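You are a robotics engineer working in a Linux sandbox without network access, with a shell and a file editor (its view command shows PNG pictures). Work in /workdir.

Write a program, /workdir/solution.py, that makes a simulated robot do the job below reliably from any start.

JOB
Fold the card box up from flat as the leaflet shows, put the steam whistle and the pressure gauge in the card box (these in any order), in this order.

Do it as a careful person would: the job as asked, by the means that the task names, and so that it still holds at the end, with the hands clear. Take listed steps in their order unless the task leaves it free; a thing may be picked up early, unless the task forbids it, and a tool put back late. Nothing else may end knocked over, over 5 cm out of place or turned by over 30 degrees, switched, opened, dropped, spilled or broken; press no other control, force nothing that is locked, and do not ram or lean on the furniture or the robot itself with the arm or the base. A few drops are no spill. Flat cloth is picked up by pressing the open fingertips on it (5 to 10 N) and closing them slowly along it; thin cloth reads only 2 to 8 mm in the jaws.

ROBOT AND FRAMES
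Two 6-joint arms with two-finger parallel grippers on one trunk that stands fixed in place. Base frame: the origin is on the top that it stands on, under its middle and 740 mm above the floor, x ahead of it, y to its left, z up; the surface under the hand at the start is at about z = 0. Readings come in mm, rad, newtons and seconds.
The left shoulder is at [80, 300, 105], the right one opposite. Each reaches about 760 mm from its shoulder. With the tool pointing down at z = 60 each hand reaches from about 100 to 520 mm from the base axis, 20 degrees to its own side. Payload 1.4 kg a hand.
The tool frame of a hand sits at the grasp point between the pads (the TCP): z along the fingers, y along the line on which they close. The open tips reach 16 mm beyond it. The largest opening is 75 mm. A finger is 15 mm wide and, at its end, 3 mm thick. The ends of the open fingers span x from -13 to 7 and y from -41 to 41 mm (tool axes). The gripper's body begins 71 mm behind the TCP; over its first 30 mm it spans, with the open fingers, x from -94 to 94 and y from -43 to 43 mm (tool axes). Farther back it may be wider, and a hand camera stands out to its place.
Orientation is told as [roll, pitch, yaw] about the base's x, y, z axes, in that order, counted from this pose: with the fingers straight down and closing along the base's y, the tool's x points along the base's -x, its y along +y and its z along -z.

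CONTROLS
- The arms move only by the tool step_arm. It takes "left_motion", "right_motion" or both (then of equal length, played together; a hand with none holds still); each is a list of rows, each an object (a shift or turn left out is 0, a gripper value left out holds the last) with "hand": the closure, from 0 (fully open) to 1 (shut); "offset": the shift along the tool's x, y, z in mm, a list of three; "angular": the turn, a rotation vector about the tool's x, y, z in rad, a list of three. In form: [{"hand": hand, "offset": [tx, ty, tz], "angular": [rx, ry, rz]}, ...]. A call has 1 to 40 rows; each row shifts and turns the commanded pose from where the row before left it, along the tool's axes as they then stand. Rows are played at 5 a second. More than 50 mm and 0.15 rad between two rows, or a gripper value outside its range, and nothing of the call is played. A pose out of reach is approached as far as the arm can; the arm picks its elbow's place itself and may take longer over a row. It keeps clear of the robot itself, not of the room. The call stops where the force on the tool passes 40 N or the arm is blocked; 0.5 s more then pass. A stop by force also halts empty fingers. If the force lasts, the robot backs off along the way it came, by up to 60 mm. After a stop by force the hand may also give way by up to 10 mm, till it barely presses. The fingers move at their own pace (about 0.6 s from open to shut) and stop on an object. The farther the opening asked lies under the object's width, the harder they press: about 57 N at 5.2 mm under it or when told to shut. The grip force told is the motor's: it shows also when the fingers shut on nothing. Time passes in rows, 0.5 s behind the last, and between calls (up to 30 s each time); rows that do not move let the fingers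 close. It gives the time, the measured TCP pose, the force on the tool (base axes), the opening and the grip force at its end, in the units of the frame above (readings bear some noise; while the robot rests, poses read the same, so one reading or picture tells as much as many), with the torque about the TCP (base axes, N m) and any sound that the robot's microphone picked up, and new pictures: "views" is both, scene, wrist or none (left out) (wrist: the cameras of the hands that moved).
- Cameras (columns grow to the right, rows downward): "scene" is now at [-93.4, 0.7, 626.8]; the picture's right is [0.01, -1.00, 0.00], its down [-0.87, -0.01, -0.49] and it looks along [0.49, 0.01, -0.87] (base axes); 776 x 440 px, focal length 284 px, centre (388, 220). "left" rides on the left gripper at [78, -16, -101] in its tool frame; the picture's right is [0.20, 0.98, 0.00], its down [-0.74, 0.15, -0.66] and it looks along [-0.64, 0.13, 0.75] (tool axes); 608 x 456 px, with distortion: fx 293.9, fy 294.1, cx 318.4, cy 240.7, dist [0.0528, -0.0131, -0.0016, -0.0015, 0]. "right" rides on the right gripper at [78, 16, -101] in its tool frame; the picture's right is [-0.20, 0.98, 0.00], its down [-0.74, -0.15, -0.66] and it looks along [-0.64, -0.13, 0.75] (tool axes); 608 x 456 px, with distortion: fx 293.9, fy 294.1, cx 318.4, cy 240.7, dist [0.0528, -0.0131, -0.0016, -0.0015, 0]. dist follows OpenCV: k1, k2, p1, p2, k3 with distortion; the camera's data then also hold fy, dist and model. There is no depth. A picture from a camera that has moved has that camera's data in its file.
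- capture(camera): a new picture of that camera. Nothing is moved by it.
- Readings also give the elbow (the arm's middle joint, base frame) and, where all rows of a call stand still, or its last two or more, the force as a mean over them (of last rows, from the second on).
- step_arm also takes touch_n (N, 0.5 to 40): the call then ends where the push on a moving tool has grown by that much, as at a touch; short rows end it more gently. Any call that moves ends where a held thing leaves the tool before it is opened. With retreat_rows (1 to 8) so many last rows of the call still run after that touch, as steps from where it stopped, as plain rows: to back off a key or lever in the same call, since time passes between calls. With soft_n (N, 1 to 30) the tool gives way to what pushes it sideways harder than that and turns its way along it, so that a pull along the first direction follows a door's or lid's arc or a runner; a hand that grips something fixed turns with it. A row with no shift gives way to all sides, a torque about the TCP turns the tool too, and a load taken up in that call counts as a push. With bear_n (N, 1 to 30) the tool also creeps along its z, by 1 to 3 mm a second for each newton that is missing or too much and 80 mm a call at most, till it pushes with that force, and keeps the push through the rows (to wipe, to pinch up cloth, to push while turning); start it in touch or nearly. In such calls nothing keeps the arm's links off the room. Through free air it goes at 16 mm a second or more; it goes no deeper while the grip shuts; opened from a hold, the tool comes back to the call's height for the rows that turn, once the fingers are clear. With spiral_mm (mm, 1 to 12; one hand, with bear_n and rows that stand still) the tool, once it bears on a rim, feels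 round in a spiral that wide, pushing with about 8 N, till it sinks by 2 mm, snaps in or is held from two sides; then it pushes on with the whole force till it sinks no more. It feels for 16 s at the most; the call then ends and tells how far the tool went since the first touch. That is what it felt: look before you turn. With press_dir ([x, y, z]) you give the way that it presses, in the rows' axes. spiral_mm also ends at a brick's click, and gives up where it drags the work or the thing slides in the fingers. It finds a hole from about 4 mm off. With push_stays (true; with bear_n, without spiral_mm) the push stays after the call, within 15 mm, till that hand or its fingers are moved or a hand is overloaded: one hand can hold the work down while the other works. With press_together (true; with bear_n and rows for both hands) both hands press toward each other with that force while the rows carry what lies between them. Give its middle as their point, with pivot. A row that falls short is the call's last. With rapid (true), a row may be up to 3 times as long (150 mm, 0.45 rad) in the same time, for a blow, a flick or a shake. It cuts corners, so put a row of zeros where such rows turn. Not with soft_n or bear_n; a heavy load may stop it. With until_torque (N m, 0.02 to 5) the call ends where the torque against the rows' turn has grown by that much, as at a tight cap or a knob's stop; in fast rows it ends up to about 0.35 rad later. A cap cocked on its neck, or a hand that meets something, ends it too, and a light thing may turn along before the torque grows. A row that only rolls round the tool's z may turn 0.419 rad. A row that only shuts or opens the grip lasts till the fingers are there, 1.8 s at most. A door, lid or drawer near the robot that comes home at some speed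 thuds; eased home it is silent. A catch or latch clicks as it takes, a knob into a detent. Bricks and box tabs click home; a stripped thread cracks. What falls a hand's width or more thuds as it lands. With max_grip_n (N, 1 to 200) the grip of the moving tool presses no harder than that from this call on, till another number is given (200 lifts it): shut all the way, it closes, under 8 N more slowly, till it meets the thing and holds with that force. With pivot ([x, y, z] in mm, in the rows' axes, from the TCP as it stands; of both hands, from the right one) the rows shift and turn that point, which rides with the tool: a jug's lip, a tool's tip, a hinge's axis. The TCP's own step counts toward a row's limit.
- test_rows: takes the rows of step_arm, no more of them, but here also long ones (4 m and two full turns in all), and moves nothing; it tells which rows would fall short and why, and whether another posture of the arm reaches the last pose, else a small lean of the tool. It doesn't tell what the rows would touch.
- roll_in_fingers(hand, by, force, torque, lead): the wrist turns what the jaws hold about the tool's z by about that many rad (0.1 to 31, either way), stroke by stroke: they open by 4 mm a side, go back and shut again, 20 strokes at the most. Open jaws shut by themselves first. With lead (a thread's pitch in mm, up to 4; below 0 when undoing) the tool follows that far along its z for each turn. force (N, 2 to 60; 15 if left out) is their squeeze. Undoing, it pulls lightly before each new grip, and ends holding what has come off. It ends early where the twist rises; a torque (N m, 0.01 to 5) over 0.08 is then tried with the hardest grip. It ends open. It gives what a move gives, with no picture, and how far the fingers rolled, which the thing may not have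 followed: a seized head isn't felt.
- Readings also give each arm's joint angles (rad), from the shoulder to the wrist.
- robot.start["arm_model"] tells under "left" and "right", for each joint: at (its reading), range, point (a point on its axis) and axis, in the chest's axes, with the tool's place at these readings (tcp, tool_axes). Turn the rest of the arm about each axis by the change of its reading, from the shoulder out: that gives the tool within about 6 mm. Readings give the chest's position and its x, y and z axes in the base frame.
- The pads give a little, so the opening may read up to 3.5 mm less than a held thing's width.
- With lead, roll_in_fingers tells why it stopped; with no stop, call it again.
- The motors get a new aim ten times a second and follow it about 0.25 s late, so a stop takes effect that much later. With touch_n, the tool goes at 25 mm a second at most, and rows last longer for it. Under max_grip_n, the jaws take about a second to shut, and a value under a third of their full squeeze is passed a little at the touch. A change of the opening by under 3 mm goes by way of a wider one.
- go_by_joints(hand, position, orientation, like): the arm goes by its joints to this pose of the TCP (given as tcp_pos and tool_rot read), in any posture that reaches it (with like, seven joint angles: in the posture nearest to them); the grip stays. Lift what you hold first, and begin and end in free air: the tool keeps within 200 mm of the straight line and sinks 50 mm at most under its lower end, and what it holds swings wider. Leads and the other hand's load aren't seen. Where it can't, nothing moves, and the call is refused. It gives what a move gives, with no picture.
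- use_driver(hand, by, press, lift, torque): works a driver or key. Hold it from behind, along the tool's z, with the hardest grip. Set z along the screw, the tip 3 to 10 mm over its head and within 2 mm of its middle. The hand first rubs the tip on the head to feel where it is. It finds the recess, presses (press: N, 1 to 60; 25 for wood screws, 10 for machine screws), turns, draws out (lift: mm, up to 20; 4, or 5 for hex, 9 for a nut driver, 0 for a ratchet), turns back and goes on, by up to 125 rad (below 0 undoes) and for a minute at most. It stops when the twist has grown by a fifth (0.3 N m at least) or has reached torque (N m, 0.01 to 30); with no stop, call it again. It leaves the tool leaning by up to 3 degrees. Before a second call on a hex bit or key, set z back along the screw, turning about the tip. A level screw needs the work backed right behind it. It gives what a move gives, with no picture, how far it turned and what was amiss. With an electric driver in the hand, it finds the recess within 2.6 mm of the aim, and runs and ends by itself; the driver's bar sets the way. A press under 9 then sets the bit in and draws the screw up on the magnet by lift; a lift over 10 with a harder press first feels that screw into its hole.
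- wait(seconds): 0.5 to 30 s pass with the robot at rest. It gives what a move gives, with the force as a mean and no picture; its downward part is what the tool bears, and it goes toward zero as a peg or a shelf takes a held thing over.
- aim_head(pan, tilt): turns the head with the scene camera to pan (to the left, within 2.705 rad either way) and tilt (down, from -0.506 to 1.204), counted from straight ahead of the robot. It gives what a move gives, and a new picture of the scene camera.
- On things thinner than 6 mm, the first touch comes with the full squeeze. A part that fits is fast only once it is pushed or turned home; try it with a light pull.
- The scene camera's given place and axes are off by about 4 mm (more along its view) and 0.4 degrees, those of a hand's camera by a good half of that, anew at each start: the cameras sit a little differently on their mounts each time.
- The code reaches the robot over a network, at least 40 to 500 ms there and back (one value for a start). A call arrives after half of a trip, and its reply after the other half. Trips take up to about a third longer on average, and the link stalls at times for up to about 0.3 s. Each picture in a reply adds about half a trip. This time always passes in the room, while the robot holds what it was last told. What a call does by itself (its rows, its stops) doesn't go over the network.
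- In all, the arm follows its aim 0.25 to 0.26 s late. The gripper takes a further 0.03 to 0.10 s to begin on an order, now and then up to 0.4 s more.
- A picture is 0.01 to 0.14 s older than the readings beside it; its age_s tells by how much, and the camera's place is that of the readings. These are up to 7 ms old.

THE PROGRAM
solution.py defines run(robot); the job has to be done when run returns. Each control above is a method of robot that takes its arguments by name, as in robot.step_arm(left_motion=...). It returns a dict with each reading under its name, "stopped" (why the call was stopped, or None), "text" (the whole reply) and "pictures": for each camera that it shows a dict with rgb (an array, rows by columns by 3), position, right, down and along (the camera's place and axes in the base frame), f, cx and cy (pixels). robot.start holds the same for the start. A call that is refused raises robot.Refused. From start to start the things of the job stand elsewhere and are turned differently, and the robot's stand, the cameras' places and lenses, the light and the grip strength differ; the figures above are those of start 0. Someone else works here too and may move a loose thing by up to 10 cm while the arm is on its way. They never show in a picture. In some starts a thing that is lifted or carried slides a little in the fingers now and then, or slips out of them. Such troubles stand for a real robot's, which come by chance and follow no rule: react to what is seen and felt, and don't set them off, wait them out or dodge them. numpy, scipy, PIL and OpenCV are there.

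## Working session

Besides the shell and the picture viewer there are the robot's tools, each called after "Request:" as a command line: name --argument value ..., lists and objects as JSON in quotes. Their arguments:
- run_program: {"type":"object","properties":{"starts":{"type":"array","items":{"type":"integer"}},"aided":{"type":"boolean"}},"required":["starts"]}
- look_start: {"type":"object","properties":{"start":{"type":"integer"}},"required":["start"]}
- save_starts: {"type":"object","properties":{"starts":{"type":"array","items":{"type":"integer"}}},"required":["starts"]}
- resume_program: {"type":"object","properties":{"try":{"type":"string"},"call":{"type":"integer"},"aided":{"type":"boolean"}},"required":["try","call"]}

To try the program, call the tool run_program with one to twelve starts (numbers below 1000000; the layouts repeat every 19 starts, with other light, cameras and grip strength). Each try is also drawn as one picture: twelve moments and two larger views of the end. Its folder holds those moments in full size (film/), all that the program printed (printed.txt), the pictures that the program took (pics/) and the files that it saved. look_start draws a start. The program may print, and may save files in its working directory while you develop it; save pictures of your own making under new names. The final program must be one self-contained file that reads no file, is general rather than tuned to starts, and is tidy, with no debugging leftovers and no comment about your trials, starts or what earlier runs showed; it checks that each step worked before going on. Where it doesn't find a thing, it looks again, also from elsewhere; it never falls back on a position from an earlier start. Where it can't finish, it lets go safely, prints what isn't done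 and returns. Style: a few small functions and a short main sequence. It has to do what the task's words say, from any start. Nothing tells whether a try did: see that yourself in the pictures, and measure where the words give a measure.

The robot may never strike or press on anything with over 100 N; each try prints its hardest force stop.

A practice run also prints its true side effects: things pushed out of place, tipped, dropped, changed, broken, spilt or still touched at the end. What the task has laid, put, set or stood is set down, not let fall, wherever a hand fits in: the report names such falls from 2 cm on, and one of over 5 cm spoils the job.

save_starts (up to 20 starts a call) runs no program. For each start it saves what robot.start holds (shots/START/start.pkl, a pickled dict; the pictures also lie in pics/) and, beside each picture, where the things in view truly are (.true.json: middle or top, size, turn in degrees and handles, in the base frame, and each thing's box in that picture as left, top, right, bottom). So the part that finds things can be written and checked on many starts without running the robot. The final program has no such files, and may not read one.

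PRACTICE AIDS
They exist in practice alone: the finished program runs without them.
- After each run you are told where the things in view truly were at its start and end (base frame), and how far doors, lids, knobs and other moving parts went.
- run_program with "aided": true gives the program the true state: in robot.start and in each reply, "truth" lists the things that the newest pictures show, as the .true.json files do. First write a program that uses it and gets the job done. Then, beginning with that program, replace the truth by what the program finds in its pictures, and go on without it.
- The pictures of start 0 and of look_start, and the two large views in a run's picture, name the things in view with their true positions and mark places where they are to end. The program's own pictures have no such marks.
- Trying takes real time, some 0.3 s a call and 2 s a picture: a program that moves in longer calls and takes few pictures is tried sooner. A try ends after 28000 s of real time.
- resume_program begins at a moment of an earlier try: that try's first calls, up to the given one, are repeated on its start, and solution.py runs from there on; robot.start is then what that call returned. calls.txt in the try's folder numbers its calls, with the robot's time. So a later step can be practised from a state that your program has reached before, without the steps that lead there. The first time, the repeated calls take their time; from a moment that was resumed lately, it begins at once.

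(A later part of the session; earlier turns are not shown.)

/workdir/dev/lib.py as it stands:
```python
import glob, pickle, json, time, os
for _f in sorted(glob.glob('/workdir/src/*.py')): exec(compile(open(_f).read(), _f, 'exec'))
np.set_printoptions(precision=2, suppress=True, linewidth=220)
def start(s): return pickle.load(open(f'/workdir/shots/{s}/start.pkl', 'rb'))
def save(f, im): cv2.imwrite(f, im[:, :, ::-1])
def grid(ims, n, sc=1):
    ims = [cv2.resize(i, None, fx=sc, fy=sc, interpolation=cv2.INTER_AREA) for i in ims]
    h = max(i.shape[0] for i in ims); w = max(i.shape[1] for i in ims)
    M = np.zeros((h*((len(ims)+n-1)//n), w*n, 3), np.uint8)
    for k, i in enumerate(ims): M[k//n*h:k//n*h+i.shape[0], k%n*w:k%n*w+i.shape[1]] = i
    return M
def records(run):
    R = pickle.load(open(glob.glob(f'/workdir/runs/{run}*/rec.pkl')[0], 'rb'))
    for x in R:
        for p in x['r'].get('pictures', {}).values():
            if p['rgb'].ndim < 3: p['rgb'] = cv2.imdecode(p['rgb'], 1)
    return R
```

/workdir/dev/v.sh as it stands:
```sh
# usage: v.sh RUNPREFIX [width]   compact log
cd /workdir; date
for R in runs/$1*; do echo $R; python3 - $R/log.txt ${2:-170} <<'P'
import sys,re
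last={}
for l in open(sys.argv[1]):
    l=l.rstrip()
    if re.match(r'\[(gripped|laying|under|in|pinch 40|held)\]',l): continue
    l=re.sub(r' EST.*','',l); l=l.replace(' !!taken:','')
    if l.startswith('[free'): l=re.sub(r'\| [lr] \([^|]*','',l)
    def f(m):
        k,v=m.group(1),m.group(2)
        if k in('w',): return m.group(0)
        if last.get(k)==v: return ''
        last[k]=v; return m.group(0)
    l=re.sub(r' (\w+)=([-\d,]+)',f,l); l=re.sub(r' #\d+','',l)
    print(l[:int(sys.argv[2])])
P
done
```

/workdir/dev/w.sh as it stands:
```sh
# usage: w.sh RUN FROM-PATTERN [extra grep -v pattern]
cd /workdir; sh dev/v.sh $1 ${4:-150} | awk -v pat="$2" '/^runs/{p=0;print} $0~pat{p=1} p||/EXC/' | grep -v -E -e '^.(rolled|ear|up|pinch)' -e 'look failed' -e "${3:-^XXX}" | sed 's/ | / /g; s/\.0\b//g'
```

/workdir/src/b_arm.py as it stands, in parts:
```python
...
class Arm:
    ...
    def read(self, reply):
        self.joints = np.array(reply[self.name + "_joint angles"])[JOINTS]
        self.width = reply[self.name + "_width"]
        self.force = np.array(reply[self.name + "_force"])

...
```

Request:
run_program --starts '[0,9,10,13,12,3]' --aided true

```text
start 0: the program ran to its end; ended at 549 s after 345 calls; force stops 0; side effects: none; picture: runs/043_start0/film.png
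truly, at the start (base frame, mm): card box middle [286.0, -50.0, 2.0], turned -73.0 degrees; steam whistle middle [429.0, 269.0, 14.0], turned 179.0 degrees; card box inside top [290.0, -49.0, 3.0], turned -73.0 degrees; pressure gauge middle [302.0, -314.0, 12.0], turned -52.0 degrees; card box right inner wall middle [335.0, -214.0, 2.0], turned to 0.0 degrees (shut 90.0, open 0.0); card box right wall top middle [327.0, -189.0, 2.0], turned to 0.0 degrees (shut 90.0, open 0.0); card box right outer wall middle [319.0, -162.0, 2.0], turned to 0.0 degrees (shut 90.0, open 0.0); card box right back ear middle [400.0, -138.0, 2.0], turned to 0.0 degrees (shut 90.0, open 0.0); card box right front ear middle [238.0, -186.0, 2.0], turned to 0.0 degrees (shut 90.0, open 0.0); card box left back ear middle [333.0, 86.0, 2.0], turned to 0.0 degrees (shut 90.0, open 0.0); card box left inner wall middle [237.0, 115.0, 2.0], turned to 0.0 degrees (shut 90.0, open 0.0); card box left wall top middle [244.0, 89.0, 2.0], turned to 0.0 degrees (shut 90.0, open 0.0); card box back wall middle [368.0, -25.0, 2.0], turned to 0.0 degrees (shut 90.0, open 0.0); card box left outer wall middle [252.0, 63.0, 2.0], turned to 0.0 degrees (shut 90.0, open 0.0); card box front wall middle [204.0, -74.0, 2.0], turned to 0.0 degrees (shut 90.0, open 0.0); box leaflet middle [605.0, 37.0, 133.0], turned -88.0 degrees
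truly, at the end (base frame, mm): card box middle [261.0, 8.0, 2.0], turned -86.0 degrees; steam whistle middle [429.0, 269.0, 14.0], turned 179.0 degrees; card box inside top [265.0, 9.0, 3.0], turned -86.0 degrees; pressure gauge middle [302.0, -314.0, 12.0], turned -52.0 degrees; card box left wall top middle [253.0, 134.0, 40.0], turned to 51.3 degrees (shut 90.0, open 0.0); card box left inner wall middle [254.0, 112.0, 51.0], turned to 63.7 degrees (shut 90.0, open 0.0); card box left outer wall middle [254.0, 118.0, 19.0], turned to 46.1 degrees (shut 90.0, open 0.0); card box left front ear middle [220.0, 98.0, 24.0], turned to 86.2 degrees (shut 90.0, open 0.0); card box right wall top middle [267.0, -82.0, 50.0], turned to 81.8 degrees (shut 90.0, open 0.0); card box right outer wall middle [267.0, -85.0, 26.0], turned to 89.5 degrees (shut 90.0, open 0.0); card box right back ear middle [301.0, -79.0, 24.0], turned to 89.5 degrees (shut 90.0, open 0.0); card box right inner wall middle [267.0, -78.0, 27.0], turned to 97.3 degrees (shut 90.0, open 0.0); card box right front ear middle [233.0, -84.0, 24.0], turned to 89.5 degrees (shut 90.0, open 0.0); card box back wall middle [322.0, 13.0, 26.0], turned to 90.8 degrees (shut 90.0, open 0.0); card box front wall middle [200.0, 4.0, 26.0], turned to 89.6 degrees (shut 90.0, open 0.0); box leaflet middle [605.0, 37.0, 133.0], turned -88.0 degrees
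truly, parts that move: card box right inner wall turns from 90 (shut) to 0 (open) degrees: 0 at the start, -0.3 to 111.4 on the way, 97.3 at the end; card box right wall top turns from 90 (shut) to 0 (open) degrees: 0 at the start, -0.1 to 98.9 on the way, 81.8 at the end; card box right outer wall turns from 90 (shut) to 0 (open) degrees: 0 at the start, -0.2 to 90.6 on the way, 89.5 at the end; card box right back ear turns from 90 (shut) to 0 (open) degrees: 0 at the start, -78.8 to 167 on the way, 89.5 at the end; card box right front ear turns from 90 (shut) to 0 (open) degrees: 0 at the start, -61 to 155.6 on the way, 89.5 at the end; card box left back ear turns from 90 (shut) to 0 (open) degrees: 0 at the start, -78.8 to 163.9 on the way, 87.9 at the end; card box left inner wall turns from 90 (shut) to 0 (open) degrees: 0 at the start, 0 to 110.2 on the way, 63.7 at the end; card box left wall top turns from 90 (shut) to 0 (open) degrees: 0 at the start, -0.1 to 98.5 on the way, 51.3 at the end

start 9: the program ran to its end; ended at 599 s after 370 calls; force stops 2, the hardest at 40 N; side effects: none; picture: runs/043_start9/film.png
truly, at the start (base frame, mm): card box middle [280.0, -25.0, 2.0], turned -89.0 degrees; steam whistle middle [399.0, 304.0, 14.0], turned 128.0 degrees; card box inside top [284.0, -25.0, 3.0], turned -89.0 degrees; pressure gauge middle [306.0, -299.0, 12.0], turned 131.0 degrees; card box right inner wall middle [284.0, -196.0, 2.0], turned to 0.0 degrees (shut 90.0, open 0.0); card box right back ear middle [367.0, -140.0, 2.0], turned to 0.0 degrees (shut 90.0, open 0.0); card box right wall top middle [283.0, -170.0, 2.0], turned to 0.0 degrees (shut 90.0, open 0.0); card box right outer wall middle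 [283.0, -142.0, 2.0], turned to 0.0 degrees (shut 90.0, open 0.0); card box left inner wall middle [276.0, 147.0, 2.0], turned to 0.0 degrees (shut 90.0, open 0.0); card box left back ear middle [362.0, 94.0, 2.0], turned to 0.0 degrees (shut 90.0, open 0.0); card box left wall top middle [277.0, 120.0, 2.0], turned to 0.0 degrees (shut 90.0, open 0.0); box leaflet middle [498.0, -62.0, 133.0], turned -90.0 degrees; card box left outer wall middle [277.0, 93.0, 2.0], turned to 0.0 degrees (shut 90.0, open 0.0); card box right front ear middle [198.0, -143.0, 2.0], turned to 0.0 degrees (shut 90.0, open 0.0); card box back wall middle [366.0, -23.0, 2.0], turned to -0.0 degrees (shut 90.0, open 0.0); card box left front ear middle [193.0, 90.0, 2.0], turned to 0.0 degrees (shut 90.0, open 0.0)
truly, at the end (base frame, mm): card box middle [250.0, -4.0, 2.0], turned -90.0 degrees; steam whistle middle [399.0, 304.0, 14.0], turned 128.0 degrees; card box inside top [254.0, -4.0, 3.0], turned -90.0 degrees; pressure gauge middle [306.0, -299.0, 12.0], turned 131.0 degrees; card box right wall top middle [250.0, -94.0, 49.0], turned to 92.3 degrees (shut 90.0, open 0.0); card box right back ear middle [284.0, -94.0, 24.0], turned to 89.5 degrees (shut 90.0, open 0.0); card box right outer wall middle [250.0, -97.0, 26.0], turned to 89.4 degrees (shut 90.0, open 0.0); card box left wall top middle [250.0, 87.0, 50.0], turned to 80.4 degrees (shut 90.0, open 0.0); card box right inner wall middle [250.0, -90.0, 26.0], turned to 86.8 degrees (shut 90.0, open 0.0); card box left outer wall middle [250.0, 90.0, 26.0], turned to 89.5 degrees (shut 90.0, open 0.0); card box left inner wall middle [250.0, 83.0, 27.0], turned to 98.6 degrees (shut 90.0, open 0.0); card box right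 front ear middle [215.0, -94.0, 24.0], turned to 89.5 degrees (shut 90.0, open 0.0); card box left front ear middle [215.0, 87.0, 24.0], turned to 89.5 degrees (shut 90.0, open 0.0); box leaflet middle [498.0, -62.0, 133.0], turned -90.0 degrees; card box back wall middle [311.0, -4.0, 26.0], turned to 90.2 degrees (shut 90.0, open 0.0); card box front wall middle [188.0, -4.0, 26.0], turned to 89.8 degrees (shut 90.0, open 0.0)
truly, parts that move: card box right inner wall turns from 90 (shut) to 0 (open) degrees: 0 at the start, -0.3 to 110.4 on the way, 86.8 at the end; card box right back ear turns from 90 (shut) to 0 (open) degrees: 0 at the start, -77.7 to 162.4 on the way, 89.5 at the end; card box right wall top turns from 90 (shut) to 0 (open) degrees: 0 at the start, -0.5 to 99.3 on the way, 92.3 at the end; card box right outer wall turns from 90 (shut) to 0 (open) degrees: 0 at the start, -0.2 to 90.6 on the way, 89.4 at the end; card box left inner wall turns from 90 (shut) to 0 (open) degrees: 0 at the start, 0 to 111.4 on the way, 98.6 at the end; card box left back ear turns from 90 (shut) to 0 (open) degrees: 0 at the start, -77.7 to 167 on the way, 89.5 at the end; card box left wall top turns from 90 (shut) to 0 (open) degrees: 0 at the start, -0.4 to 93.4 on the way, 80.4 at the end; card box left outer wall turns from 90 (shut) to 0 (open) degrees: 0 at the start, -0.2 to 91 on the way, 89.5 at the end

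start 10: the program ran to its end; ended at 640 s after 426 calls; force stops 1, the hardest at 40 N; side effects: none; picture: runs/043_start10/film.png
truly, at the start (base frame, mm): card box middle [266.0, -48.0, 2.0], turned 77.0 degrees; steam whistle middle [401.0, 269.0, 14.0], turned 136.0 degrees; card box inside top [262.0, -47.0, 3.0], turned 77.0 degrees; pressure gauge middle [406.0, -393.0, 12.0], turned 114.0 degrees; card box left front ear middle [322.0, -181.0, 2.0], turned to 0.0 degrees (shut 90.0, open 0.0); card box left inner wall middle [227.0, -216.0, 2.0], turned to 0.0 degrees (shut 90.0, open 0.0); card box right inner wall middle [305.0, 119.0, 2.0], turned to 0.0 degrees (shut 90.0, open 0.0); card box left wall top middle [234.0, -189.0, 2.0], turned to 0.0 degrees (shut 90.0, open 0.0); card box left outer wall middle [240.0, -163.0, 2.0], turned to 0.0 degrees (shut 90.0, open 0.0); card box right wall top middle [299.0, 93.0, 2.0], turned to 0.0 degrees (shut 90.0, open 0.0); card box front wall middle [350.0, -68.0, 2.0], turned to 0.0 degrees (shut 90.0, open 0.0); card box right front ear middle [375.0, 47.0, 2.0], turned to 0.0 degrees (shut 90.0, open 0.0); card box right outer wall middle [293.0, 66.0, 2.0], turned to 0.0 degrees (shut 90.0, open 0.0); card box right back ear middle [210.0, 84.0, 2.0], turned to 0.0 degrees (shut 90.0, open 0.0); card box left back ear middle [158.0, -143.0, 2.0], turned to 0.0 degrees (shut 90.0, open 0.0); box leaflet middle [588.0, 1.0, 133.0], turned -91.0 degrees
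truly, at the end (base frame, mm): card box middle [258.0, 5.0, 2.0], turned 90.0 degrees; steam whistle middle [401.0, 269.0, 14.0], turned 136.0 degrees; card box inside top [254.0, 5.0, 3.0], turned 90.0 degrees; pressure gauge middle [406.0, -393.0, 12.0], turned 114.0 degrees; card box right wall top middle [258.0, 133.0, 39.0], turned to 49.9 degrees (shut 90.0, open 0.0); card box right inner wall middle [258.0, 111.0, 51.0], turned to 62.0 degrees (shut 90.0, open 0.0); card box right outer wall middle [258.0, 116.0, 18.0], turned to 44.1 degrees (shut 90.0, open 0.0); card box left wall top middle [257.0, -85.0, 50.0], turned to 80.4 degrees (shut 90.0, open 0.0); card box right front ear middle [293.0, 96.0, 24.0], turned to 87.6 degrees (shut 90.0, open 0.0); card box left front ear middle [291.0, -85.0, 24.0], turned to 89.5 degrees (shut 90.0, open 0.0); card box left outer wall middle [257.0, -88.0, 26.0], turned to 89.5 degrees (shut 90.0, open 0.0); card box left inner wall middle [257.0, -81.0, 27.0], turned to 98.6 degrees (shut 90.0, open 0.0); card box right back ear middle [223.0, 97.0, 25.0], turned to 87.3 degrees (shut 90.0, open 0.0); card box left back ear middle [222.0, -84.0, 25.0], turned to 89.5 degrees (shut 90.0, open 0.0); card box front wall middle [319.0, 5.0, 26.0], turned to 90.6 degrees (shut 90.0, open 0.0); card box back wall middle [196.0, 6.0, 26.0], turned to 89.3 degrees (shut 90.0, open 0.0)
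truly, parts that move: card box left front ear turns from 90 (shut) to 0 (open) degrees: 0 at the start, -78.9 to 161.3 on the way, 89.5 at the end; card box left inner wall turns from 90 (shut) to 0 (open) degrees: 0 at the start, 0 to 110.6 on the way, 98.6 at the end; card box right inner wall turns from 90 (shut) to 0 (open) degrees: 0 at the start, -0.1 to 111.2 on the way, 62 at the end; card box left wall top turns from 90 (shut) to 0 (open) degrees: 0 at the start, -1.3 to 98.4 on the way, 80.4 at the end; card box left outer wall turns from 90 (shut) to 0 (open) degrees: 0 at the start, -0.2 to 90.6 on the way, 89.5 at the end; card box right wall top turns from 90 (shut) to 0 (open) degrees: 0 at the start, -0.5 to 99 on the way, 49.9 at the end; card box front wall turns from 90 (shut) to 0 (open) degrees: 0 at the start, 0 to 161.1 on the way, 90.6 at the end; card box right front ear turns from 90 (shut) to 0 (open) degrees: 0 at the start, -78.9 to 163.5 on the way, 87.6 at the end

start 13: the program ran to its end; ended at 575 s after 353 calls; force stops 1, the hardest at 40 N; side effects: none; picture: runs/043_start13/film.png
truly, at the start (base frame, mm): card box middle [237.0, 11.0, 2.0], turned 97.0 degrees; steam whistle middle [372.0, 417.0, 14.0], turned 135.0 degrees; card box inside top [234.0, 11.0, 3.0], turned 97.0 degrees; pressure gauge middle [183.0, -227.0, 12.0], turned -135.0 degrees; card box right front ear middle [306.0, 138.0, 2.0], turned to 0.0 degrees (shut 90.0, open 0.0); card box left inner wall middle [260.0, -159.0, 2.0], turned to 0.0 degrees (shut 90.0, open 0.0); box leaflet middle [587.0, 146.0, 133.0], turned -80.0 degrees; card box left front ear middle [336.0, -94.0, 2.0], turned to 0.0 degrees (shut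 90.0, open 0.0); card box right inner wall middle [215.0, 181.0, 2.0], turned to 0.0 degrees (shut 90.0, open 0.0); card box left wall top middle [256.0, -133.0, 2.0], turned to 0.0 degrees (shut 90.0, open 0.0); card box right wall top middle [219.0, 155.0, 2.0], turned to 0.0 degrees (shut 90.0, open 0.0); card box left outer wall middle [253.0, -105.0, 2.0], turned to 0.0 degrees (shut 90.0, open 0.0); card box right outer wall middle [222.0, 128.0, 2.0], turned to 0.0 degrees (shut 90.0, open 0.0); card box front wall middle [322.0, 22.0, 2.0], turned to 0.0 degrees (shut 90.0, open 0.0); card box left back ear middle [169.0, -116.0, 2.0], turned to 0.0 degrees (shut 90.0, open 0.0); card box right back ear middle [139.0, 116.0, 2.0], turned to 0.0 degrees (shut 90.0, open 0.0)
truly, at the end (base frame, mm): card box middle [260.0, 2.0, 2.0], turned 90.0 degrees; steam whistle middle [372.0, 417.0, 14.0], turned 135.0 degrees; card box inside top [256.0, 2.0, 3.0], turned 90.0 degrees; pressure gauge middle [183.0, -227.0, 12.0], turned -135.0 degrees; card box left wall top middle [260.0, -88.0, 50.0], turned to 79.8 degrees (shut 90.0, open 0.0); card box right wall top middle [260.0, 92.0, 49.0], turned to 91.4 degrees (shut 90.0, open 0.0); card box left front ear middle [295.0, -88.0, 24.0], turned to 89.5 degrees (shut 90.0, open 0.0); card box left outer wall middle [261.0, -92.0, 26.0], turned to 89.5 degrees (shut 90.0, open 0.0); card box right outer wall middle [260.0, 96.0, 26.0], turned to 89.4 degrees (shut 90.0, open 0.0); card box right front ear middle [294.0, 92.0, 24.0], turned to 89.5 degrees (shut 90.0, open 0.0); card box left inner wall middle [260.0, -84.0, 27.0], turned to 99.2 degrees (shut 90.0, open 0.0); card box right inner wall middle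 [260.0, 88.0, 26.0], turned to 87.7 degrees (shut 90.0, open 0.0); card box left back ear middle [225.0, -88.0, 25.0], turned to 89.5 degrees (shut 90.0, open 0.0); card box right back ear middle [224.0, 92.0, 25.0], turned to 89.5 degrees (shut 90.0, open 0.0); card box front wall middle [322.0, 2.0, 26.0], turned to 89.8 degrees (shut 90.0, open 0.0); card box back wall middle [198.0, 2.0, 26.0], turned to 88.2 degrees (shut 90.0, open 0.0)
truly, parts that move: card box right front ear turns from 90 (shut) to 0 (open) degrees: 0 at the start, -75.9 to 162.6 on the way, 89.5 at the end; card box left inner wall turns from 90 (shut) to 0 (open) degrees: 0 at the start, -0.1 to 110.4 on the way, 99.2 at the end; card box left front ear turns from 90 (shut) to 0 (open) degrees: 0 at the start, -75.9 to 163.3 on the way, 89.5 at the end; card box right inner wall turns from 90 (shut) to 0 (open) degrees: 0 at the start, -0.3 to 103.3 on the way, 87.7 at the end; card box left wall top turns from 90 (shut) to 0 (open) degrees: 0 at the start, -0.2 to 99.5 on the way, 79.8 at the end; card box right wall top turns from 90 (shut) to 0 (open) degrees: 0 at the start, 0 to 98.8 on the way, 91.4 at the end; card box left outer wall turns from 90 (shut) to 0 (open) degrees: 0 at the start, -0.2 to 90.6 on the way, 89.5 at the end; card box right outer wall turns from 90 (shut) to 0 (open) degrees: 0 at the start, -0.2 to 90.8 on the way, 89.4 at the end

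start 12: the program ran to its end; ended at 646 s after 368 calls; force stops 2, the hardest at 40 N; side effects: none; picture: runs/043_start12/film.png
truly, at the start (base frame, mm): card box middle [315.0, -48.0, 2.0], turned -81.0 degrees; steam whistle middle [347.0, 215.0, 14.0], turned -134.0 degrees; card box inside top [319.0, -48.0, 3.0], turned -81.0 degrees; pressure gauge middle [471.0, -187.0, 12.0], turned -78.0 degrees; card box right inner wall middle [342.0, -218.0, 2.0], turned to 0.0 degrees (shut 90.0, open 0.0); card box right wall top middle [338.0, -191.0, 2.0], turned to 0.0 degrees (shut 90.0, open 0.0); card box right outer wall middle [333.0, -164.0, 2.0], turned to 0.0 degrees (shut 90.0, open 0.0); card box right back ear middle [416.0, -150.0, 2.0], turned to 0.0 degrees (shut 90.0, open 0.0); card box right front ear middle [250.0, -177.0, 2.0], turned to 0.0 degrees (shut 90.0, open 0.0); card box left inner wall middle [288.0, 121.0, 2.0], turned to 0.0 degrees (shut 90.0, open 0.0); card box left back ear middle [380.0, 80.0, 2.0], turned to 0.0 degrees (shut 90.0, open 0.0); box leaflet middle [554.0, 96.0, 133.0], turned -97.0 degrees; card box left wall top middle [292.0, 95.0, 2.0], turned to 0.0 degrees (shut 90.0, open 0.0); card box left outer wall middle [296.0, 68.0, 2.0], turned to 0.0 degrees (shut 90.0, open 0.0); card box back wall middle [399.0, -35.0, 2.0], turned to 0.0 degrees (shut 90.0, open 0.0); card box front wall middle [230.0, -62.0, 2.0], turned to 0.0 degrees (shut 90.0, open 0.0)
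truly, at the end (base frame, mm): card box middle [254.0, -1.0, 2.0], turned -90.0 degrees; steam whistle middle [351.0, 207.0, 14.0], turned -130.0 degrees; card box inside top [258.0, -1.0, 3.0], turned -90.0 degrees; pressure gauge middle [471.0, -187.0, 12.0], turned -78.0 degrees; card box right wall top middle [253.0, -91.0, 50.0], turned to 79.1 degrees (shut 90.0, open 0.0); card box left wall top middle [255.0, 89.0, 50.0], turned to 81.9 degrees (shut 90.0, open 0.0); card box right back ear middle [289.0, -91.0, 26.0], turned to 89.5 degrees (shut 90.0, open 0.0); card box right outer wall middle [253.0, -95.0, 26.0], turned to 89.5 degrees (shut 90.0, open 0.0); card box left outer wall middle [255.0, 93.0, 26.0], turned to 89.4 degrees (shut 90.0, open 0.0); card box right inner wall middle [253.0, -87.0, 27.0], turned to 99.9 degrees (shut 90.0, open 0.0); card box left inner wall middle [255.0, 85.0, 27.0], turned to 97.2 degrees (shut 90.0, open 0.0); card box right front ear middle [217.0, -91.0, 26.0], turned to 89.5 degrees (shut 90.0, open 0.0); card box left front ear middle [218.0, 89.0, 26.0], turned to 89.5 degrees (shut 90.0, open 0.0); card box back wall middle [317.0, -1.0, 26.0], turned to 86.3 degrees (shut 90.0, open 0.0); card box front wall middle [191.0, 0.0, 26.0], turned to 86.0 degrees (shut 90.0, open 0.0); box leaflet middle [554.0, 96.0, 133.0], turned -97.0 degrees
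truly, parts that move: card box right inner wall turns from 90 (shut) to 0 (open) degrees: 0 at the start, 0 to 110.8 on the way, 99.9 at the end; card box right wall top turns from 90 (shut) to 0 (open) degrees: 0 at the start, -0.2 to 98.2 on the way, 79.1 at the end; card box right outer wall turns from 90 (shut) to 0 (open) degrees: 0 at the start, -0.2 to 90.6 on the way, 89.5 at the end; card box right back ear turns from 90 (shut) to 0 (open) degrees: 0 at the start, -37.3 to 162.3 on the way, 89.5 at the end; card box right front ear turns from 90 (shut) to 0 (open) degrees: 0 at the start, -64.3 to 149 on the way, 89.5 at the end; card box left inner wall turns from 90 (shut) to 0 (open) degrees: 0 at the start, 0 to 110.2 on the way, 97.2 at the end; card box left back ear turns from 90 (shut) to 0 (open) degrees: 0 at the start, -37.3 to 169.1 on the way, 89.5 at the end; card box left wall top turns from 90 (shut) to 0 (open) degrees: 0 at the start, -0.1 to 97.4 on the way, 81.9 at the end

start 3: the program ran to its end; ended at 579 s after 350 calls; force stops 2, the hardest at 44 N; side effects: none; picture: runs/043_start3/film.png
truly, at the start (base frame, mm): card box middle [313.0, 13.0, 2.0], turned 117.0 degrees; steam whistle middle [263.0, 331.0, 14.0], turned -137.0 degrees; card box inside top [310.0, 11.0, 3.0], turned 117.0 degrees; pressure gauge middle [306.0, -239.0, 12.0], turned 147.0 degrees; card box right front ear middle [336.0, 155.0, 2.0], turned to 0.0 degrees (shut 90.0, open 0.0); card box left inner wall middle [391.0, -140.0, 2.0], turned to 0.0 degrees (shut 90.0, open 0.0); card box left wall top middle [379.0, -116.0, 2.0], turned to 0.0 degrees (shut 90.0, open 0.0); card box left back ear middle [291.0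, -129.0, 2.0], turned to 0.0 degrees (shut 90.0, open 0.0); card box right inner wall middle [236.0, 166.0, 2.0], turned to 0.0 degrees (shut 90.0, open 0.0); card box left outer wall middle [366.0, -92.0, 2.0], turned to 0.0 degrees (shut 90.0, open 0.0); card box right wall top middle [248.0, 142.0, 2.0], turned to 0.0 degrees (shut 90.0, open 0.0); card box right outer wall middle [260.0, 118.0, 2.0], turned to 0.0 degrees (shut 90.0, open 0.0); card box front wall middle [390.0, 52.0, 2.0], turned to 0.0 degrees (shut 90.0, open 0.0); card box left front ear middle [441.0, -53.0, 2.0], turned to 0.0 degrees (shut 90.0, open 0.0); box leaflet middle [590.0, 96.0, 133.0], turned -87.0 degrees; card box right back ear middle [185.0, 79.0, 2.0], turned to 0.0 degrees (shut 90.0, open 0.0)
truly, at the end (base frame, mm): card box middle [240.0, 175.0, 2.0], turned 61.0 degrees; steam whistle middle [263.0, 331.0, 14.0], turned -137.0 degrees; card box inside top [237.0, 177.0, 3.0], turned 61.0 degrees; pressure gauge middle [306.0, -239.0, 12.0], turned 147.0 degrees; card box right inner wall middle [294.0, 271.0, 63.0], turned to 70.3 degrees (shut 90.0, open 0.0); card box right wall top middle [301.0, 284.0, 43.0], turned to 9.6 degrees (shut 90.0, open 0.0); card box right outer wall middle [293.0, 269.0, 21.0], turned to 52.1 degrees (shut 90.0, open 0.0); card box right back ear middle [255.0, 271.0, 24.0], turned to 88.3 degrees (shut 90.0, open 0.0); card box right front ear middle [314.0, 236.0, 24.0], turned to 91.4 degrees (shut 90.0, open 0.0); card box back wall middle [187.0, 205.0, 26.0], turned to 91.6 degrees (shut 90.0, open 0.0); card box front wall middle [294.0, 145.0, 26.0], turned to 90.7 degrees (shut 90.0, open 0.0); card box left front ear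 middle [225.0, 79.0, 24.0], turned to 86.9 degrees (shut 90.0, open 0.0); card box left back ear middle [164.0, 110.0, 24.0], turned to 81.8 degrees (shut 90.0, open 0.0); card box left outer wall middle [182.0, 73.0, 2.0], turned to 1.8 degrees (shut 90.0, open 0.0); card box left wall top middle [169.0, 49.0, 3.0], turned to 1.2 degrees (shut 90.0, open 0.0); card box left inner wall middle [156.0, 26.0, 10.0], turned to 12.6 degrees (shut 90.0, open 0.0)
truly, parts that move: card box right front ear turns from 90 (shut) to 0 (open) degrees: 0 at the start, -78.3 to 166.9 on the way, 91.4 at the end; card box left inner wall turns from 90 (shut) to 0 (open) degrees: 0 at the start, 0 to 32.4 on the way, 12.6 at the end; card box left wall top turns from 90 (shut) to 0 (open) degrees: 0 at the start, -0.3 to 8 on the way, 1.2 at the end; card box left back ear turns from 90 (shut) to 0 (open) degrees: 0 at the start, -78.9 to 155 on the way, 81.8 at the end; card box right inner wall turns from 90 (shut) to 0 (open) degrees: 0 at the start, -0.5 to 120.9 on the way, 70.3 at the end; card box left outer wall turns from 90 (shut) to 0 (open) degrees: 0 at the start, -0.2 to 15 on the way, 1.8 at the end; card box right wall top turns from 90 (shut) to 0 (open) degrees: 0 at the start, -0.5 to 74.5 on the way, 9.6 at the end; card box right outer wall turns from 90 (shut) to 0 (open) degrees: 0 at the start, -0.2 to 90.6 on the way, 52.1 at the end
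```

```bash
cd /workdir && sh dev/w.sh 043 'MARK ears' '^.(Upright|low|free straight)' 125 | head -200
```

```text
runs/043_start0
MARK ears 243
[raised] 384s l (-7,51,83) e(1,2,4) F(1,3,4) w=36 enl=98 efl=98 ol=91 tl=26 il=34
[free] 387s enl=86 efl=89 ol=34 tl=7 il=13
[straight] 397s l (-64,62,34) e(-2,-0,-1) F(-4,2,-1) w=0 N=92 enl=88 box=263,0,2,-87,0
[straight] 408s l (59,63,34) e(-3,1,-1) F(4,-1,1) w=0 F=92 box=263,1,2,-87,0
[over] 423s l (-5,72,25) e(3,-5,-1) F(-1,0,1) w=37 enl=89 ol=88 tl=98 il=32
[stopped in row 4 (left hand): the held t] 426s l (-6,84,9) e(2,-3,1) F(1,-0,0) w=16 enl=90 ol=90 tl=70 il=105 box=263,2,
[soft] 429s l (-6,88,8) e(1,-2,0) F(-1,4,3) w=10 il=110
[wipe] 433s l (-8,94,4) e(0,2,-4) F(1,-7,6) w=18 F=90 il=109
[hard] 435s l (-6,87,8) e(2,-1,2) F(-2,10,8) w=10 F=91 ol=91 tl=72 or=2 box=264,2,4,-88,1
[wipe] 439s l (-7,91,4) e(1,-0,-3) F(1,-7,4) w=19 F=90 ol=89 il=102 box=264,2,2,-88,0
[ease] 441s l (-7,85,4) e(1,-2,-2) F(0,3,6) w=14 enl=92 efl=92 ol=91 tl=68 il=107
[hard] 443s l (-6,87,8) e(1,0,1) F(-1,11,8) w=10 N=88 enl=90 efl=90 tl=72 il=108 box=265,2,4,-88,1
[free rolled] 447s ol=90 tl=70 il=109 box=265,2,2,-88,0
[home] 458s l (-1,90,51) e(-1,2,-1) F(0,1,11) w=60 il=108
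[home] 459s l (-1,90,50) e(-1,2,-2) F(1,0,21) w=60 |
[free home] 462s |
[free done] 472s efl=89 ol=52 tl=53 il=64 box=265,1,2,-88,0
[raised] 491s r (-5,-51,83) e(3,-1,4) F(-0,-2,4) w=36 N=89 F=91 enl=87 enr=90 ol=54 tl=40 il=83 or=91 tr=25 ir=34 box=263
[free] 494s enr=84 or=34 tr=7 ir=12
[over] 506s r (-4,-75,23) e(4,2,-4) F(-1,-1,3) w=35 efr=90 or=90 tr=99 ir=36
[stopped in row 4 (right hand): the held ] 510s r (-6,-87,7) e(2,1,-1) F(0,-0,0) w=16 ol=52 tl=48 il=71 or=89 tr=73 ir=10
[soft] 513s r (-6,-90,8) e(2,1,0) F(-1,-4,1) w=10 ol=49 tl=51 or=91 tr=69 ir=111 box=263,4,2,-88,0
[wipe] 517s r (-4,-93,6) e(4,1,-1) F(0,8,8) w=18 il=70 or=90 tr=70 ir=106
[hard] 519s r (-2,-88,7) e(5,2,1) F(-2,-10,6) w=10 enl=86 ol=48 il=69 or=91 tr=71 ir=109 box=264,4,2,-87,0
  SOUND [('heard', 'click, click')]
[wipe] 523s r (-5,-96,6) e(3,-3,-1) F(0,6,6) w=18 or=90 tr=82 ir=99 box=265,5,2,-87,0 !!heard:click, click CLICK
[free rolled] 527s ir=97 box=264,5,2,-87,0
[home] 535s r (-1,-89,50) e(-1,-1,-2) F(-0,-1,11) w=60 |
[home] 537s r (-1,-89,50) e(-1,-1,-2) F(-1,-2,23) w=60 |
[free home] 539s |
[free done] 549s ol=46 il=64 box=261,8,2,-86,0
runs/043_start10
MARK ears 315
[raised] 466s l (-8,52,84) e(0,3,4) F(1,3,4) w=36 F=83 enl=101 efl=105 ol=92 tl=22 il=31
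[free] 469s enl=90 efl=88 ol=35 tl=6 il=12
[straight] 479s l (-62,63,35) e(-1,1,0) F(-4,1,-0) w=0 N=92
[straight] 489s l (60,63,35) e(-2,1,0) F(4,-1,1) w=0 F=92
[over] 504s l (-7,78,25) e(1,1,-2) F(-0,1,2) w=37 ol=90 tl=95 il=28
[stopped in row 5 (left hand): the held t] 507s l (-7,88,13) e(0,1,5) F(-0,-0,-1) w=19 ol=89 tl=74 il=93 box=263,-1,2,88,
[soft] 511s l (-7,91,10) e(0,1,2) F(-1,4,3) w=10 ol=90 tl=69 il=111
[wipe] 515s l (-8,94,6) e(-0,-2,-2) F(1,-7,6) w=19 ol=89 tl=73 il=98
[hard] 517s l (-7,91,6) e(0,-1,-0) F(-2,8,6) w=10 ol=91 tl=69 il=111
[wipe] 521s l (-8,94,5) e(0,-2,-2) F(-1,-6,5) w=19 ol=89 tl=73 il=100
[ease] 523s l (-7,89,-0) e(1,-2,-7) F(-1,1,4) w=15 ol=90 tl=69 il=104
[hard] 525s l (-6,91,2) e(1,-0,-4) F(-2,7,5) w=10 ol=91 tl=70 il=110 box=263,-1,3,87,1
[free rolled] 529s enl=88 efl=88 ol=52 tl=53 il=64 box=263,-2,2,87,0
[over] 539s l (-8,76,21) e(-0,-1,-5) F(-1,-0,0) w=37 ol=84 tl=59 il=80
[soft] 545s l (-8,88,6) e(-0,-2,-1) F(-1,3,2) w=10 efl=90 ol=90 tl=70 il=110
[wipe] 549s l (-10,95,4) e(-2,3,-4) F(-0,-7,5) w=18 tl=69 il=109
[hard] 551s l (-9,89,7) e(-1,0,1) F(-2,9,6) w=10 ol=91 tl=72 il=108 box=263,-1,3,87,1
[stopped in row 2 (right hand): the force on the tool passed ] 552s l (-9,89,6) e(0,0,0) F(1,1,-1) w=18 ol=90 tl=70 box=2
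[free recovered] 558s F=90 enl=89 efl=88 ol=52 tl=52 il=64 box=263,-3,2,87,0
[free done] 562s |
[raised] 581s r (-7,-53,79) e(1,-4,-0) F(1,-3,3) w=36 N=90 F=91 enl=88 enr=90 efr=90 tl=42 il=82 or=91 tr=21 ir=42 box=26
[free] 584s enr=87 efr=87 or=34 tr=5 ir=16
[over] 595s r (-8,-74,22) e(-1,3,-4) F(-1,1,1) w=36 enr=89 efr=89 il=81 or=88 tr=93 ir=42
[stopped in row 5 (right hand): the held ] 599s r (-7,-82,7) e(1,5,-1) F(1,1,0) w=19 ol=47 tl=48 il=66 or=89 tr=74 ir=95
[soft] 603s r (-8,-87,6) e(-1,3,-1) F(-2,-2,1) w=9 N=89 ol=45 tl=50 il=64 or=90 tr=69 ir=111 box=262,0,2,87,0
[wipe] 606s r (-11,-92,5) e(-3,-1,-3) F(-0,7,4) w=19 tr=70 ir=106
[hard] 608s r (-10,-88,4) e(-2,-1,-3) F(-2,-7,4) w=11 or=91 tr=75
  SOUND [('heard', 'click, click')]
[wipe] 612s r (-10,-94,4) e(-2,-2,-4) F(0,5,4) w=19 or=90 tr=81 ir=100 box=263,0,2,87,0 !!heard:click, click CLICK
[free rolled] 616s tr=80 ir=99 box=262,0,2,87,0
[home] 626s r (-2,-90,51) e(-2,-2,-1) F(-3,-2,12) w=60 |
[home] 628s r (-4,-90,49) e(-4,-2,-3) F(-4,1,21) w=60 box=263,0,2,87,0
[free home] 631s |
[free done] 640s ol=44 il=62 box=258,5,2,90,0
runs/043_start12
MARK ears 260
[raised] 455s l (-6,52,84) e(2,2,4) F(0,2,4) w=36 N=82 enl=102 efl=97 ol=92 tl=23 il=32 box=254,-2,2,-90,0
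[free] 458s enl=78 efl=91 ol=36 tl=6 il=12
[straight] 469s l (-57,62,35) e(4,0,-0) F(-2,2,-2) w=0 N=87 enl=81
[straight] 481s l (60,64,33) e(-2,2,-2) F(3,-1,0) w=0 F=92
[over] 497s l (-3,73,26) e(5,-4,-0) F(-1,0,1) w=37 N=86 enl=89 efl=90 ol=88 tl=96 il=31
[stopped in row 5 (left hand): the held t] 501s l (-4,82,10) e(4,-5,3) F(0,-2,0) w=19 ol=89 tl=74 il=94 box=254,-1,2,-90,
[soft] 505s l (-3,87,10) e(4,-4,3) F(-1,2,4) w=9 enl=90 efl=90 ol=90 tl=70 il=110
[wipe] 509s l (-4,94,5) e(4,3,-3) F(0,-7,6) w=19 il=109
[hard] 511s l (-6,87,5) e(2,1,-1) F(-1,10,7) w=11 ol=91 tl=72 il=108
  SOUND [('heard', 'click, click')]
[wipe] 515s l (-5,95,5) e(3,4,-3) F(0,-6,5) w=18 ol=90 tl=82 il=99 !!heard:click, click CLICK
[free rolled] 520s ol=89 il=98 box=255,-1,2,-90,0
[home] 533s l (-0,90,52) e(-0,2,-0) F(-1,-0,10) w=60 |
[home] 534s l (-0,90,51) e(-0,1,-1) F(-3,1,22) w=60 ol=90
[free home] 537s ol=89
[free done] 548s |
[raised] 569s r (-3,-52,83) e(5,-3,4) F(1,-3,3) w=36 enr=90 efr=90 il=97 or=91 tr=31 ir=36 box=255,-2,2,-90,0
[free] 572s enr=79 efr=87 or=34 tr=9 ir=13
[straight] 583s r (62,-64,32) e(0,-2,-3) F(4,-1,0) w=0 |
[over] 599s r (-4,-67,25) e(3,10,-1) F(-1,0,3) w=37 enr=89 efr=89 or=87 tr=92 ir=36
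[stopped in row 5 (right hand): the held ] 603s r (-4,-77,11) e(4,10,3) F(1,-0,0) w=16 enr=90 efr=90 or=89 tr=70 ir=105 b
[soft] 606s r (-4,-80,10) e(4,10,3) F(-0,-1,3) w=10 or=90 tr=69 ir=111
[wipe] 610s r (-4,-82,7) e(4,2,-0) F(-0,7,6) w=18 or=89 tr=71 ir=102
  SOUND [('heard', 'click, click')]
[hard] 613s r (-5,-80,6) e(2,0,-0) F(-2,-10,6) w=12 or=91 tr=80 ir=101 !!heard:click, click CLICK
[free rolled] 617s or=90 tr=79 ir=100 box=254,-4,2,-90,0
[home] 630s r (-2,-89,52) e(-2,-1,-0) F(0,-2,15) w=60 |
[home] 631s r (-3,-91,49) e(-3,-3,-3) F(1,-2,27) w=60 |
[free home] 634s |
[free done] 645s box=254,-1,2,-90,0
runs/043_start13
MARK ears 261
[raised] 424s l (-6,52,82) e(2,2,3) F(1,2,4) w=36 enl=93 efl=92 ol=91 tl=27 il=34
[free] 427s enl=83 efl=89 ol=34 tl=8 il=12
[straight] 437s l (-63,63,34) e(-1,1,-1) F(-3,2,-0) w=0 N=92 enl=88 box=260,1,2,90,0
[straight] 448s l (59,65,33) e(-2,3,-2) F(3,-0,1) w=0 F=92
[over] 463s l (-5,76,23) e(2,-1,-4) F(-0,1,2) w=37 enl=89 efl=89 ol=88 tl=98 il=31
[soft] 469s l (-6,87,10) e(2,-3,3) F(-1,2,5) w=14 enl=91 efl=91 ol=91 tl=70 il=103
[ease] 471s l (-5,89,8) e(2,2,2) F(-1,2,7) w=10 enl=90 efl=90 ol=90 tl=77
  SOUND [('heard', 'click, click')]
[hard] 473s l (-5,89,9) e(2,2,3) F(-2,10,7) w=11 ol=91 tl=80 il=101 !!heard:click, click CLICK
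[free rolled] 478s ol=90 tl=79 il=100
[home] 489s l (-0,89,55) e(-0,1,3) F(-1,2,23) w=60 tl=85 il=94
[home] 490s l (-2,90,50) e(-2,2,-2) F(0,2,31) w=60 tl=91 il=88
[free home] 493s ol=89
[free done] 502s |
[raised] 521s r (-6,-54,81) e(2,-4,1) F(2,-3,4) w=36 N=88 enr=90 efr=90 or=91 tr=31 ir=31
[free] 524s enr=82 efr=89 or=32 tr=9 ir=10
[over] 537s r (-6,-87,22) e(1,-10,-4) F(-0,-2,3) w=35 tr=100 ir=36
[stopped in row 5 (right hand): the held ] 540s r (-9,-100,12) e(-1,-13,4) F(0,0,-1) w=19 or=89 tr=72 ir=99 box=260,1,1,9
[soft] 543s r (-8,-102,11) e(-1,-12,3) F(-1,-7,3) w=11 or=90 tr=70 ir=110 box=260,1,2,90,0
  SOUND [('heard', 'click, click')]
[ease] 545s r (-7,-103,7) e(1,-0,0) F(-0,-1,6) w=10 tr=80 ir=100 !!heard:click, click CLICK
[free rolled] 550s ir=99
[home] 560s r (-3,-89,48) e(-3,-1,-4) F(-0,0,1) w=60 |
[home] 561s r (-8,-88,33) e(-8,0,-19) F(1,3,4) w=60 |
[free home] 564s |
[free done] 574s box=260,2,2,90,0
runs/043_start3
MARK ears 267
[raised] 451s l (-7,51,84) e(1,2,4) F(0,3,4) w=36 enl=90 ol=91 tl=28 il=32 box=250,-4,2,93,0
[free] 454s enl=88 ol=34 tl=8 il=12
[straight] 464s l (-63,62,33) e(-2,-0,-1) F(-3,1,-1) w=0 N=92
[straight] 475s l (60,64,34) e(-1,2,-1) F(3,-0,1) w=0 F=92
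[over] 491s l (-5,79,25) e(3,2,-1) F(1,3,3) w=37 ol=90 tl=70 il=54
[soft] 497s l (-7,94,8) e(0,3,0) F(-1,3,1) w=10 F=90 ol=90 tl=69 il=111
[ease] 499s l (-6,95,7) e(2,1,1) F(1,-0,8) w=10 |
[hard] 501s l (-6,94,9) e(1,-0,3) F(-2,8,7) w=10 F=91 ol=91 tl=70 il=110 box=251,-4,2,92,1
[ease] 503s l (-6,95,-0) e(1,1,-7) F(-0,-1,3) w=10 F=90 ol=90 box=251,-4,2,92,0
[wipe] 507s l (-8,102,7) e(-0,4,-1) F(0,-7,5) w=18 tl=68 il=111
[hard] 510s l (-7,94,8) e(0,0,2) F(-2,9,6) w=9 ol=91 tl=70 il=110 box=251,-4,3,92,1
[wipe] 513s l (-8,102,5) e(-0,4,-3) F(-0,-5,4) w=18 ol=90 tl=68 il=112 box=251,-4,2,92,0
[free rolled] 518s enl=88 efl=89 ol=52 tl=39 il=66
[over] 531s l (-6,77,21) e(1,-0,-6) F(-2,2,0) w=37 ol=84 tl=52 il=89
[stopped in row 5 (left hand): the held t] 533s l (-7,81,6) e(1,3,-3) F(1,-1,1) w=37 efl=89 enr=82 ol=85 tl=38 il=104 box
[soft] 538s l (-8,91,6) e(-0,1,-2) F(-1,3,1) w=11 ol=91 tl=58 il=121
[ease] 541s l (-6,92,5) e(2,0,-1) F(-0,2,8) w=11 tl=59 il=120
[hard] 543s l (-7,91,8) e(0,-0,2) F(-2,9,6) w=11 tl=60 or=2 box=251,-4,3,92,1
[ease] 545s l (-6,91,5) e(2,0,-2) F(1,-0,8) w=11 ol=90 il=119 box=251,-4,2,92,0
[wipe] 548s l (-8,98,5) e(-0,3,-3) F(1,-7,6) w=19 tl=66 il=114
[hard] 551s l (-7,91,11) e(1,-1,5) F(-2,11,8) w=10 ol=91 or=3 box=252,-3,5,92,2
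[stopped in row 1 (right hand): the force on the tool passed ] 552s l (-6,90,7) e(0,0,0) F(1,-0,-1) w=18 ol=90 tl=61 il=1
[free recovered] 559s N=91 enl=89 ol=82 tl=19 box=247,16,42,93,14
[stopped in row 8 (left hand): the held t] 564s r (37,-309,108) e(1,-0,-2) F(-0,1,0) w=0 efr=87 ol=73 tl=38 il=86 or=4 tr
[free done] 565s ol=72 box=272,225,46,61,19
[stopped in row 4 (left hand): the held t] 567s l (-5,68,94) e(1,3,11) F(1,1,0) w=0 enl=88 ol=54 il=70 or=2 box=246,185,2
[stopped in row 11 (left hand): the force on the tool passed ] 572s r (283,-386,109) e(0,0,0) F(0,-0,0) w=0 N=92 F=91 enl
[free recovered] 575s enl=88 efl=91 ol=52 tl=10 il=70 box=240,175,2,61,0
[free done] 578s |
runs/043_start9
MARK ears 267
[raised] 433s l (-6,51,81) e(2,2,2) F(1,3,3) w=36 enl=98 efl=96 ol=91 tl=31 il=33
[free] 436s enl=89 efl=91 ol=34 tl=9 il=12
[straight] 447s l (-64,64,32) e(-2,2,-3) F(-4,2,-0) w=0 N=92
[straight] 457s l (60,63,33) e(-2,1,-2) F(3,-0,0) w=0 F=92
[over] 473s l (-6,79,22) e(2,2,-4) F(1,2,1) w=36 ol=89 tl=75 il=56
[stopped in row 5 (left hand): the held t] 476s l (-7,93,10) e(1,6,3) F(0,-0,-1) w=16 efl=90 enr=84 ol=89 tl=71 il=102 bo
[soft] 479s l (-6,95,10) e(1,5,2) F(-2,6,3) w=10 ol=91 tl=69 il=111
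[ease] 481s l (-5,96,10) e(2,1,3) F(2,1,11) w=10 ol=90 box=252,-5,2,-90,0
[hard] 483s l (-6,95,9) e(1,-0,3) F(-3,7,9) w=10 ol=91 tl=70 il=110
[ease] 485s l (-6,96,5) e(2,0,-2) F(0,-1,6) w=10 ol=90 tl=77 il=104
  SOUND [('heard', 'click, click')]
[wipe] 489s l (-9,103,3) e(-1,4,-4) F(-0,-6,4) w=19 tl=81 il=100 !!heard:click, click CLICK
[free rolled] 493s tl=80 il=99
[home] 504s l (-1,88,54) e(-1,0,2) F(1,-0,24) w=60 |
[home] 506s l (-3,90,49) e(-3,2,-3) F(2,-0,32) w=60 |
[free home] 508s |
[free done] 519s enr=83 box=251,-6,2,-91,0
[raised] 538s r (-6,-52,80) e(2,-2,1) F(0,-3,3) w=36 N=90 enr=90 efr=90 ol=89 or=91 tr=32 ir=33
[free] 541s enr=85 efr=89 or=34 tr=10 ir=12
[over] 553s r (-7,-76,23) e(1,1,-4) F(-1,-3,1) w=37 or=90 tr=99 ir=33
[stopped in row 5 (right hand): the held ] 556s r (-7,-87,8) e(0,-0,0) F(-0,0,-0) w=19 ol=90 or=89 tr=73 ir=98
[soft] 560s r (-8,-91,7) e(-0,-1,-1) F(-1,-5,2) w=11 or=90 tr=70 ir=110
[ease] 562s r (-7,-91,7) e(1,1,0) F(-1,-2,11) w=11 box=251,-6,2,-90,0
[hard] 564s r (-7,-91,6) e(1,1,0) F(-2,-10,7) w=12 or=91 tr=72 ir=109
[ease] 566s r (-6,-91,5) e(1,-0,-2) F(1,-0,6) w=12 or=90 tr=77 ir=103 box=251,-5,2,-90,0
  SOUND [('heard', 'click, click')]
[wipe] 569s r (-10,-98,5) e(-2,-3,-3) F(1,5,6) w=19 tr=81 ir=99 box=251,-6,2,-90,0 !!heard:click, click CLICK
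[free rolled] 574s ir=98
[home] 584s r (-1,-88,53) e(-1,-0,1) F(-0,1,20) w=60 tr=94 ir=87
[home] 586s r (-4,-90,47) e(-4,-2,-5) F(-1,0,29) w=60 |
[free home] 589s or=89 tr=92
[free done] 599s box=250,-4,2,-90,0
```

```bash
cd /workdir && cat > /tmp/a.py <<'E'
exec(open('/workdir/dev/lib.py').read())
R=records('043_start10')
caps=[x for x in R if x['name']=='capture']
print(len(caps), [x['n'] for x in caps if x['n']>200])
ims=[]
for x in caps:
    if x['n']>235 and 'scene' not in x['r']['pictures']:
        p=list(x['r']['pictures'].values())[0]; im=p['rgb'].copy(); cv2.putText(im,str(x['n']),(5,30),0,1,(255,255,0),2); ims.append(im)
print(len(ims))
save('/tmp/m.png',grid(ims[::3][:16],4,0.6))
E
python3 /tmp/a.py
```

```text
123 [201, 203, 204, 212, 213, 214, 218, 221, 228, 229, 231, 238, 239, 243, 247, 253, 254, 256, 261, 267, 268, 270, 274, 276, 281, 286, 291, 295, 301, 302, 304, 308, 310, 315, 318, 323, 324, 327, 331, 334, 338, 340, 357, 358, 360, 375, 376, 377, 380, 382, 386, 391, 392, 394, 409, 410, 412, 420, 426]
36
```

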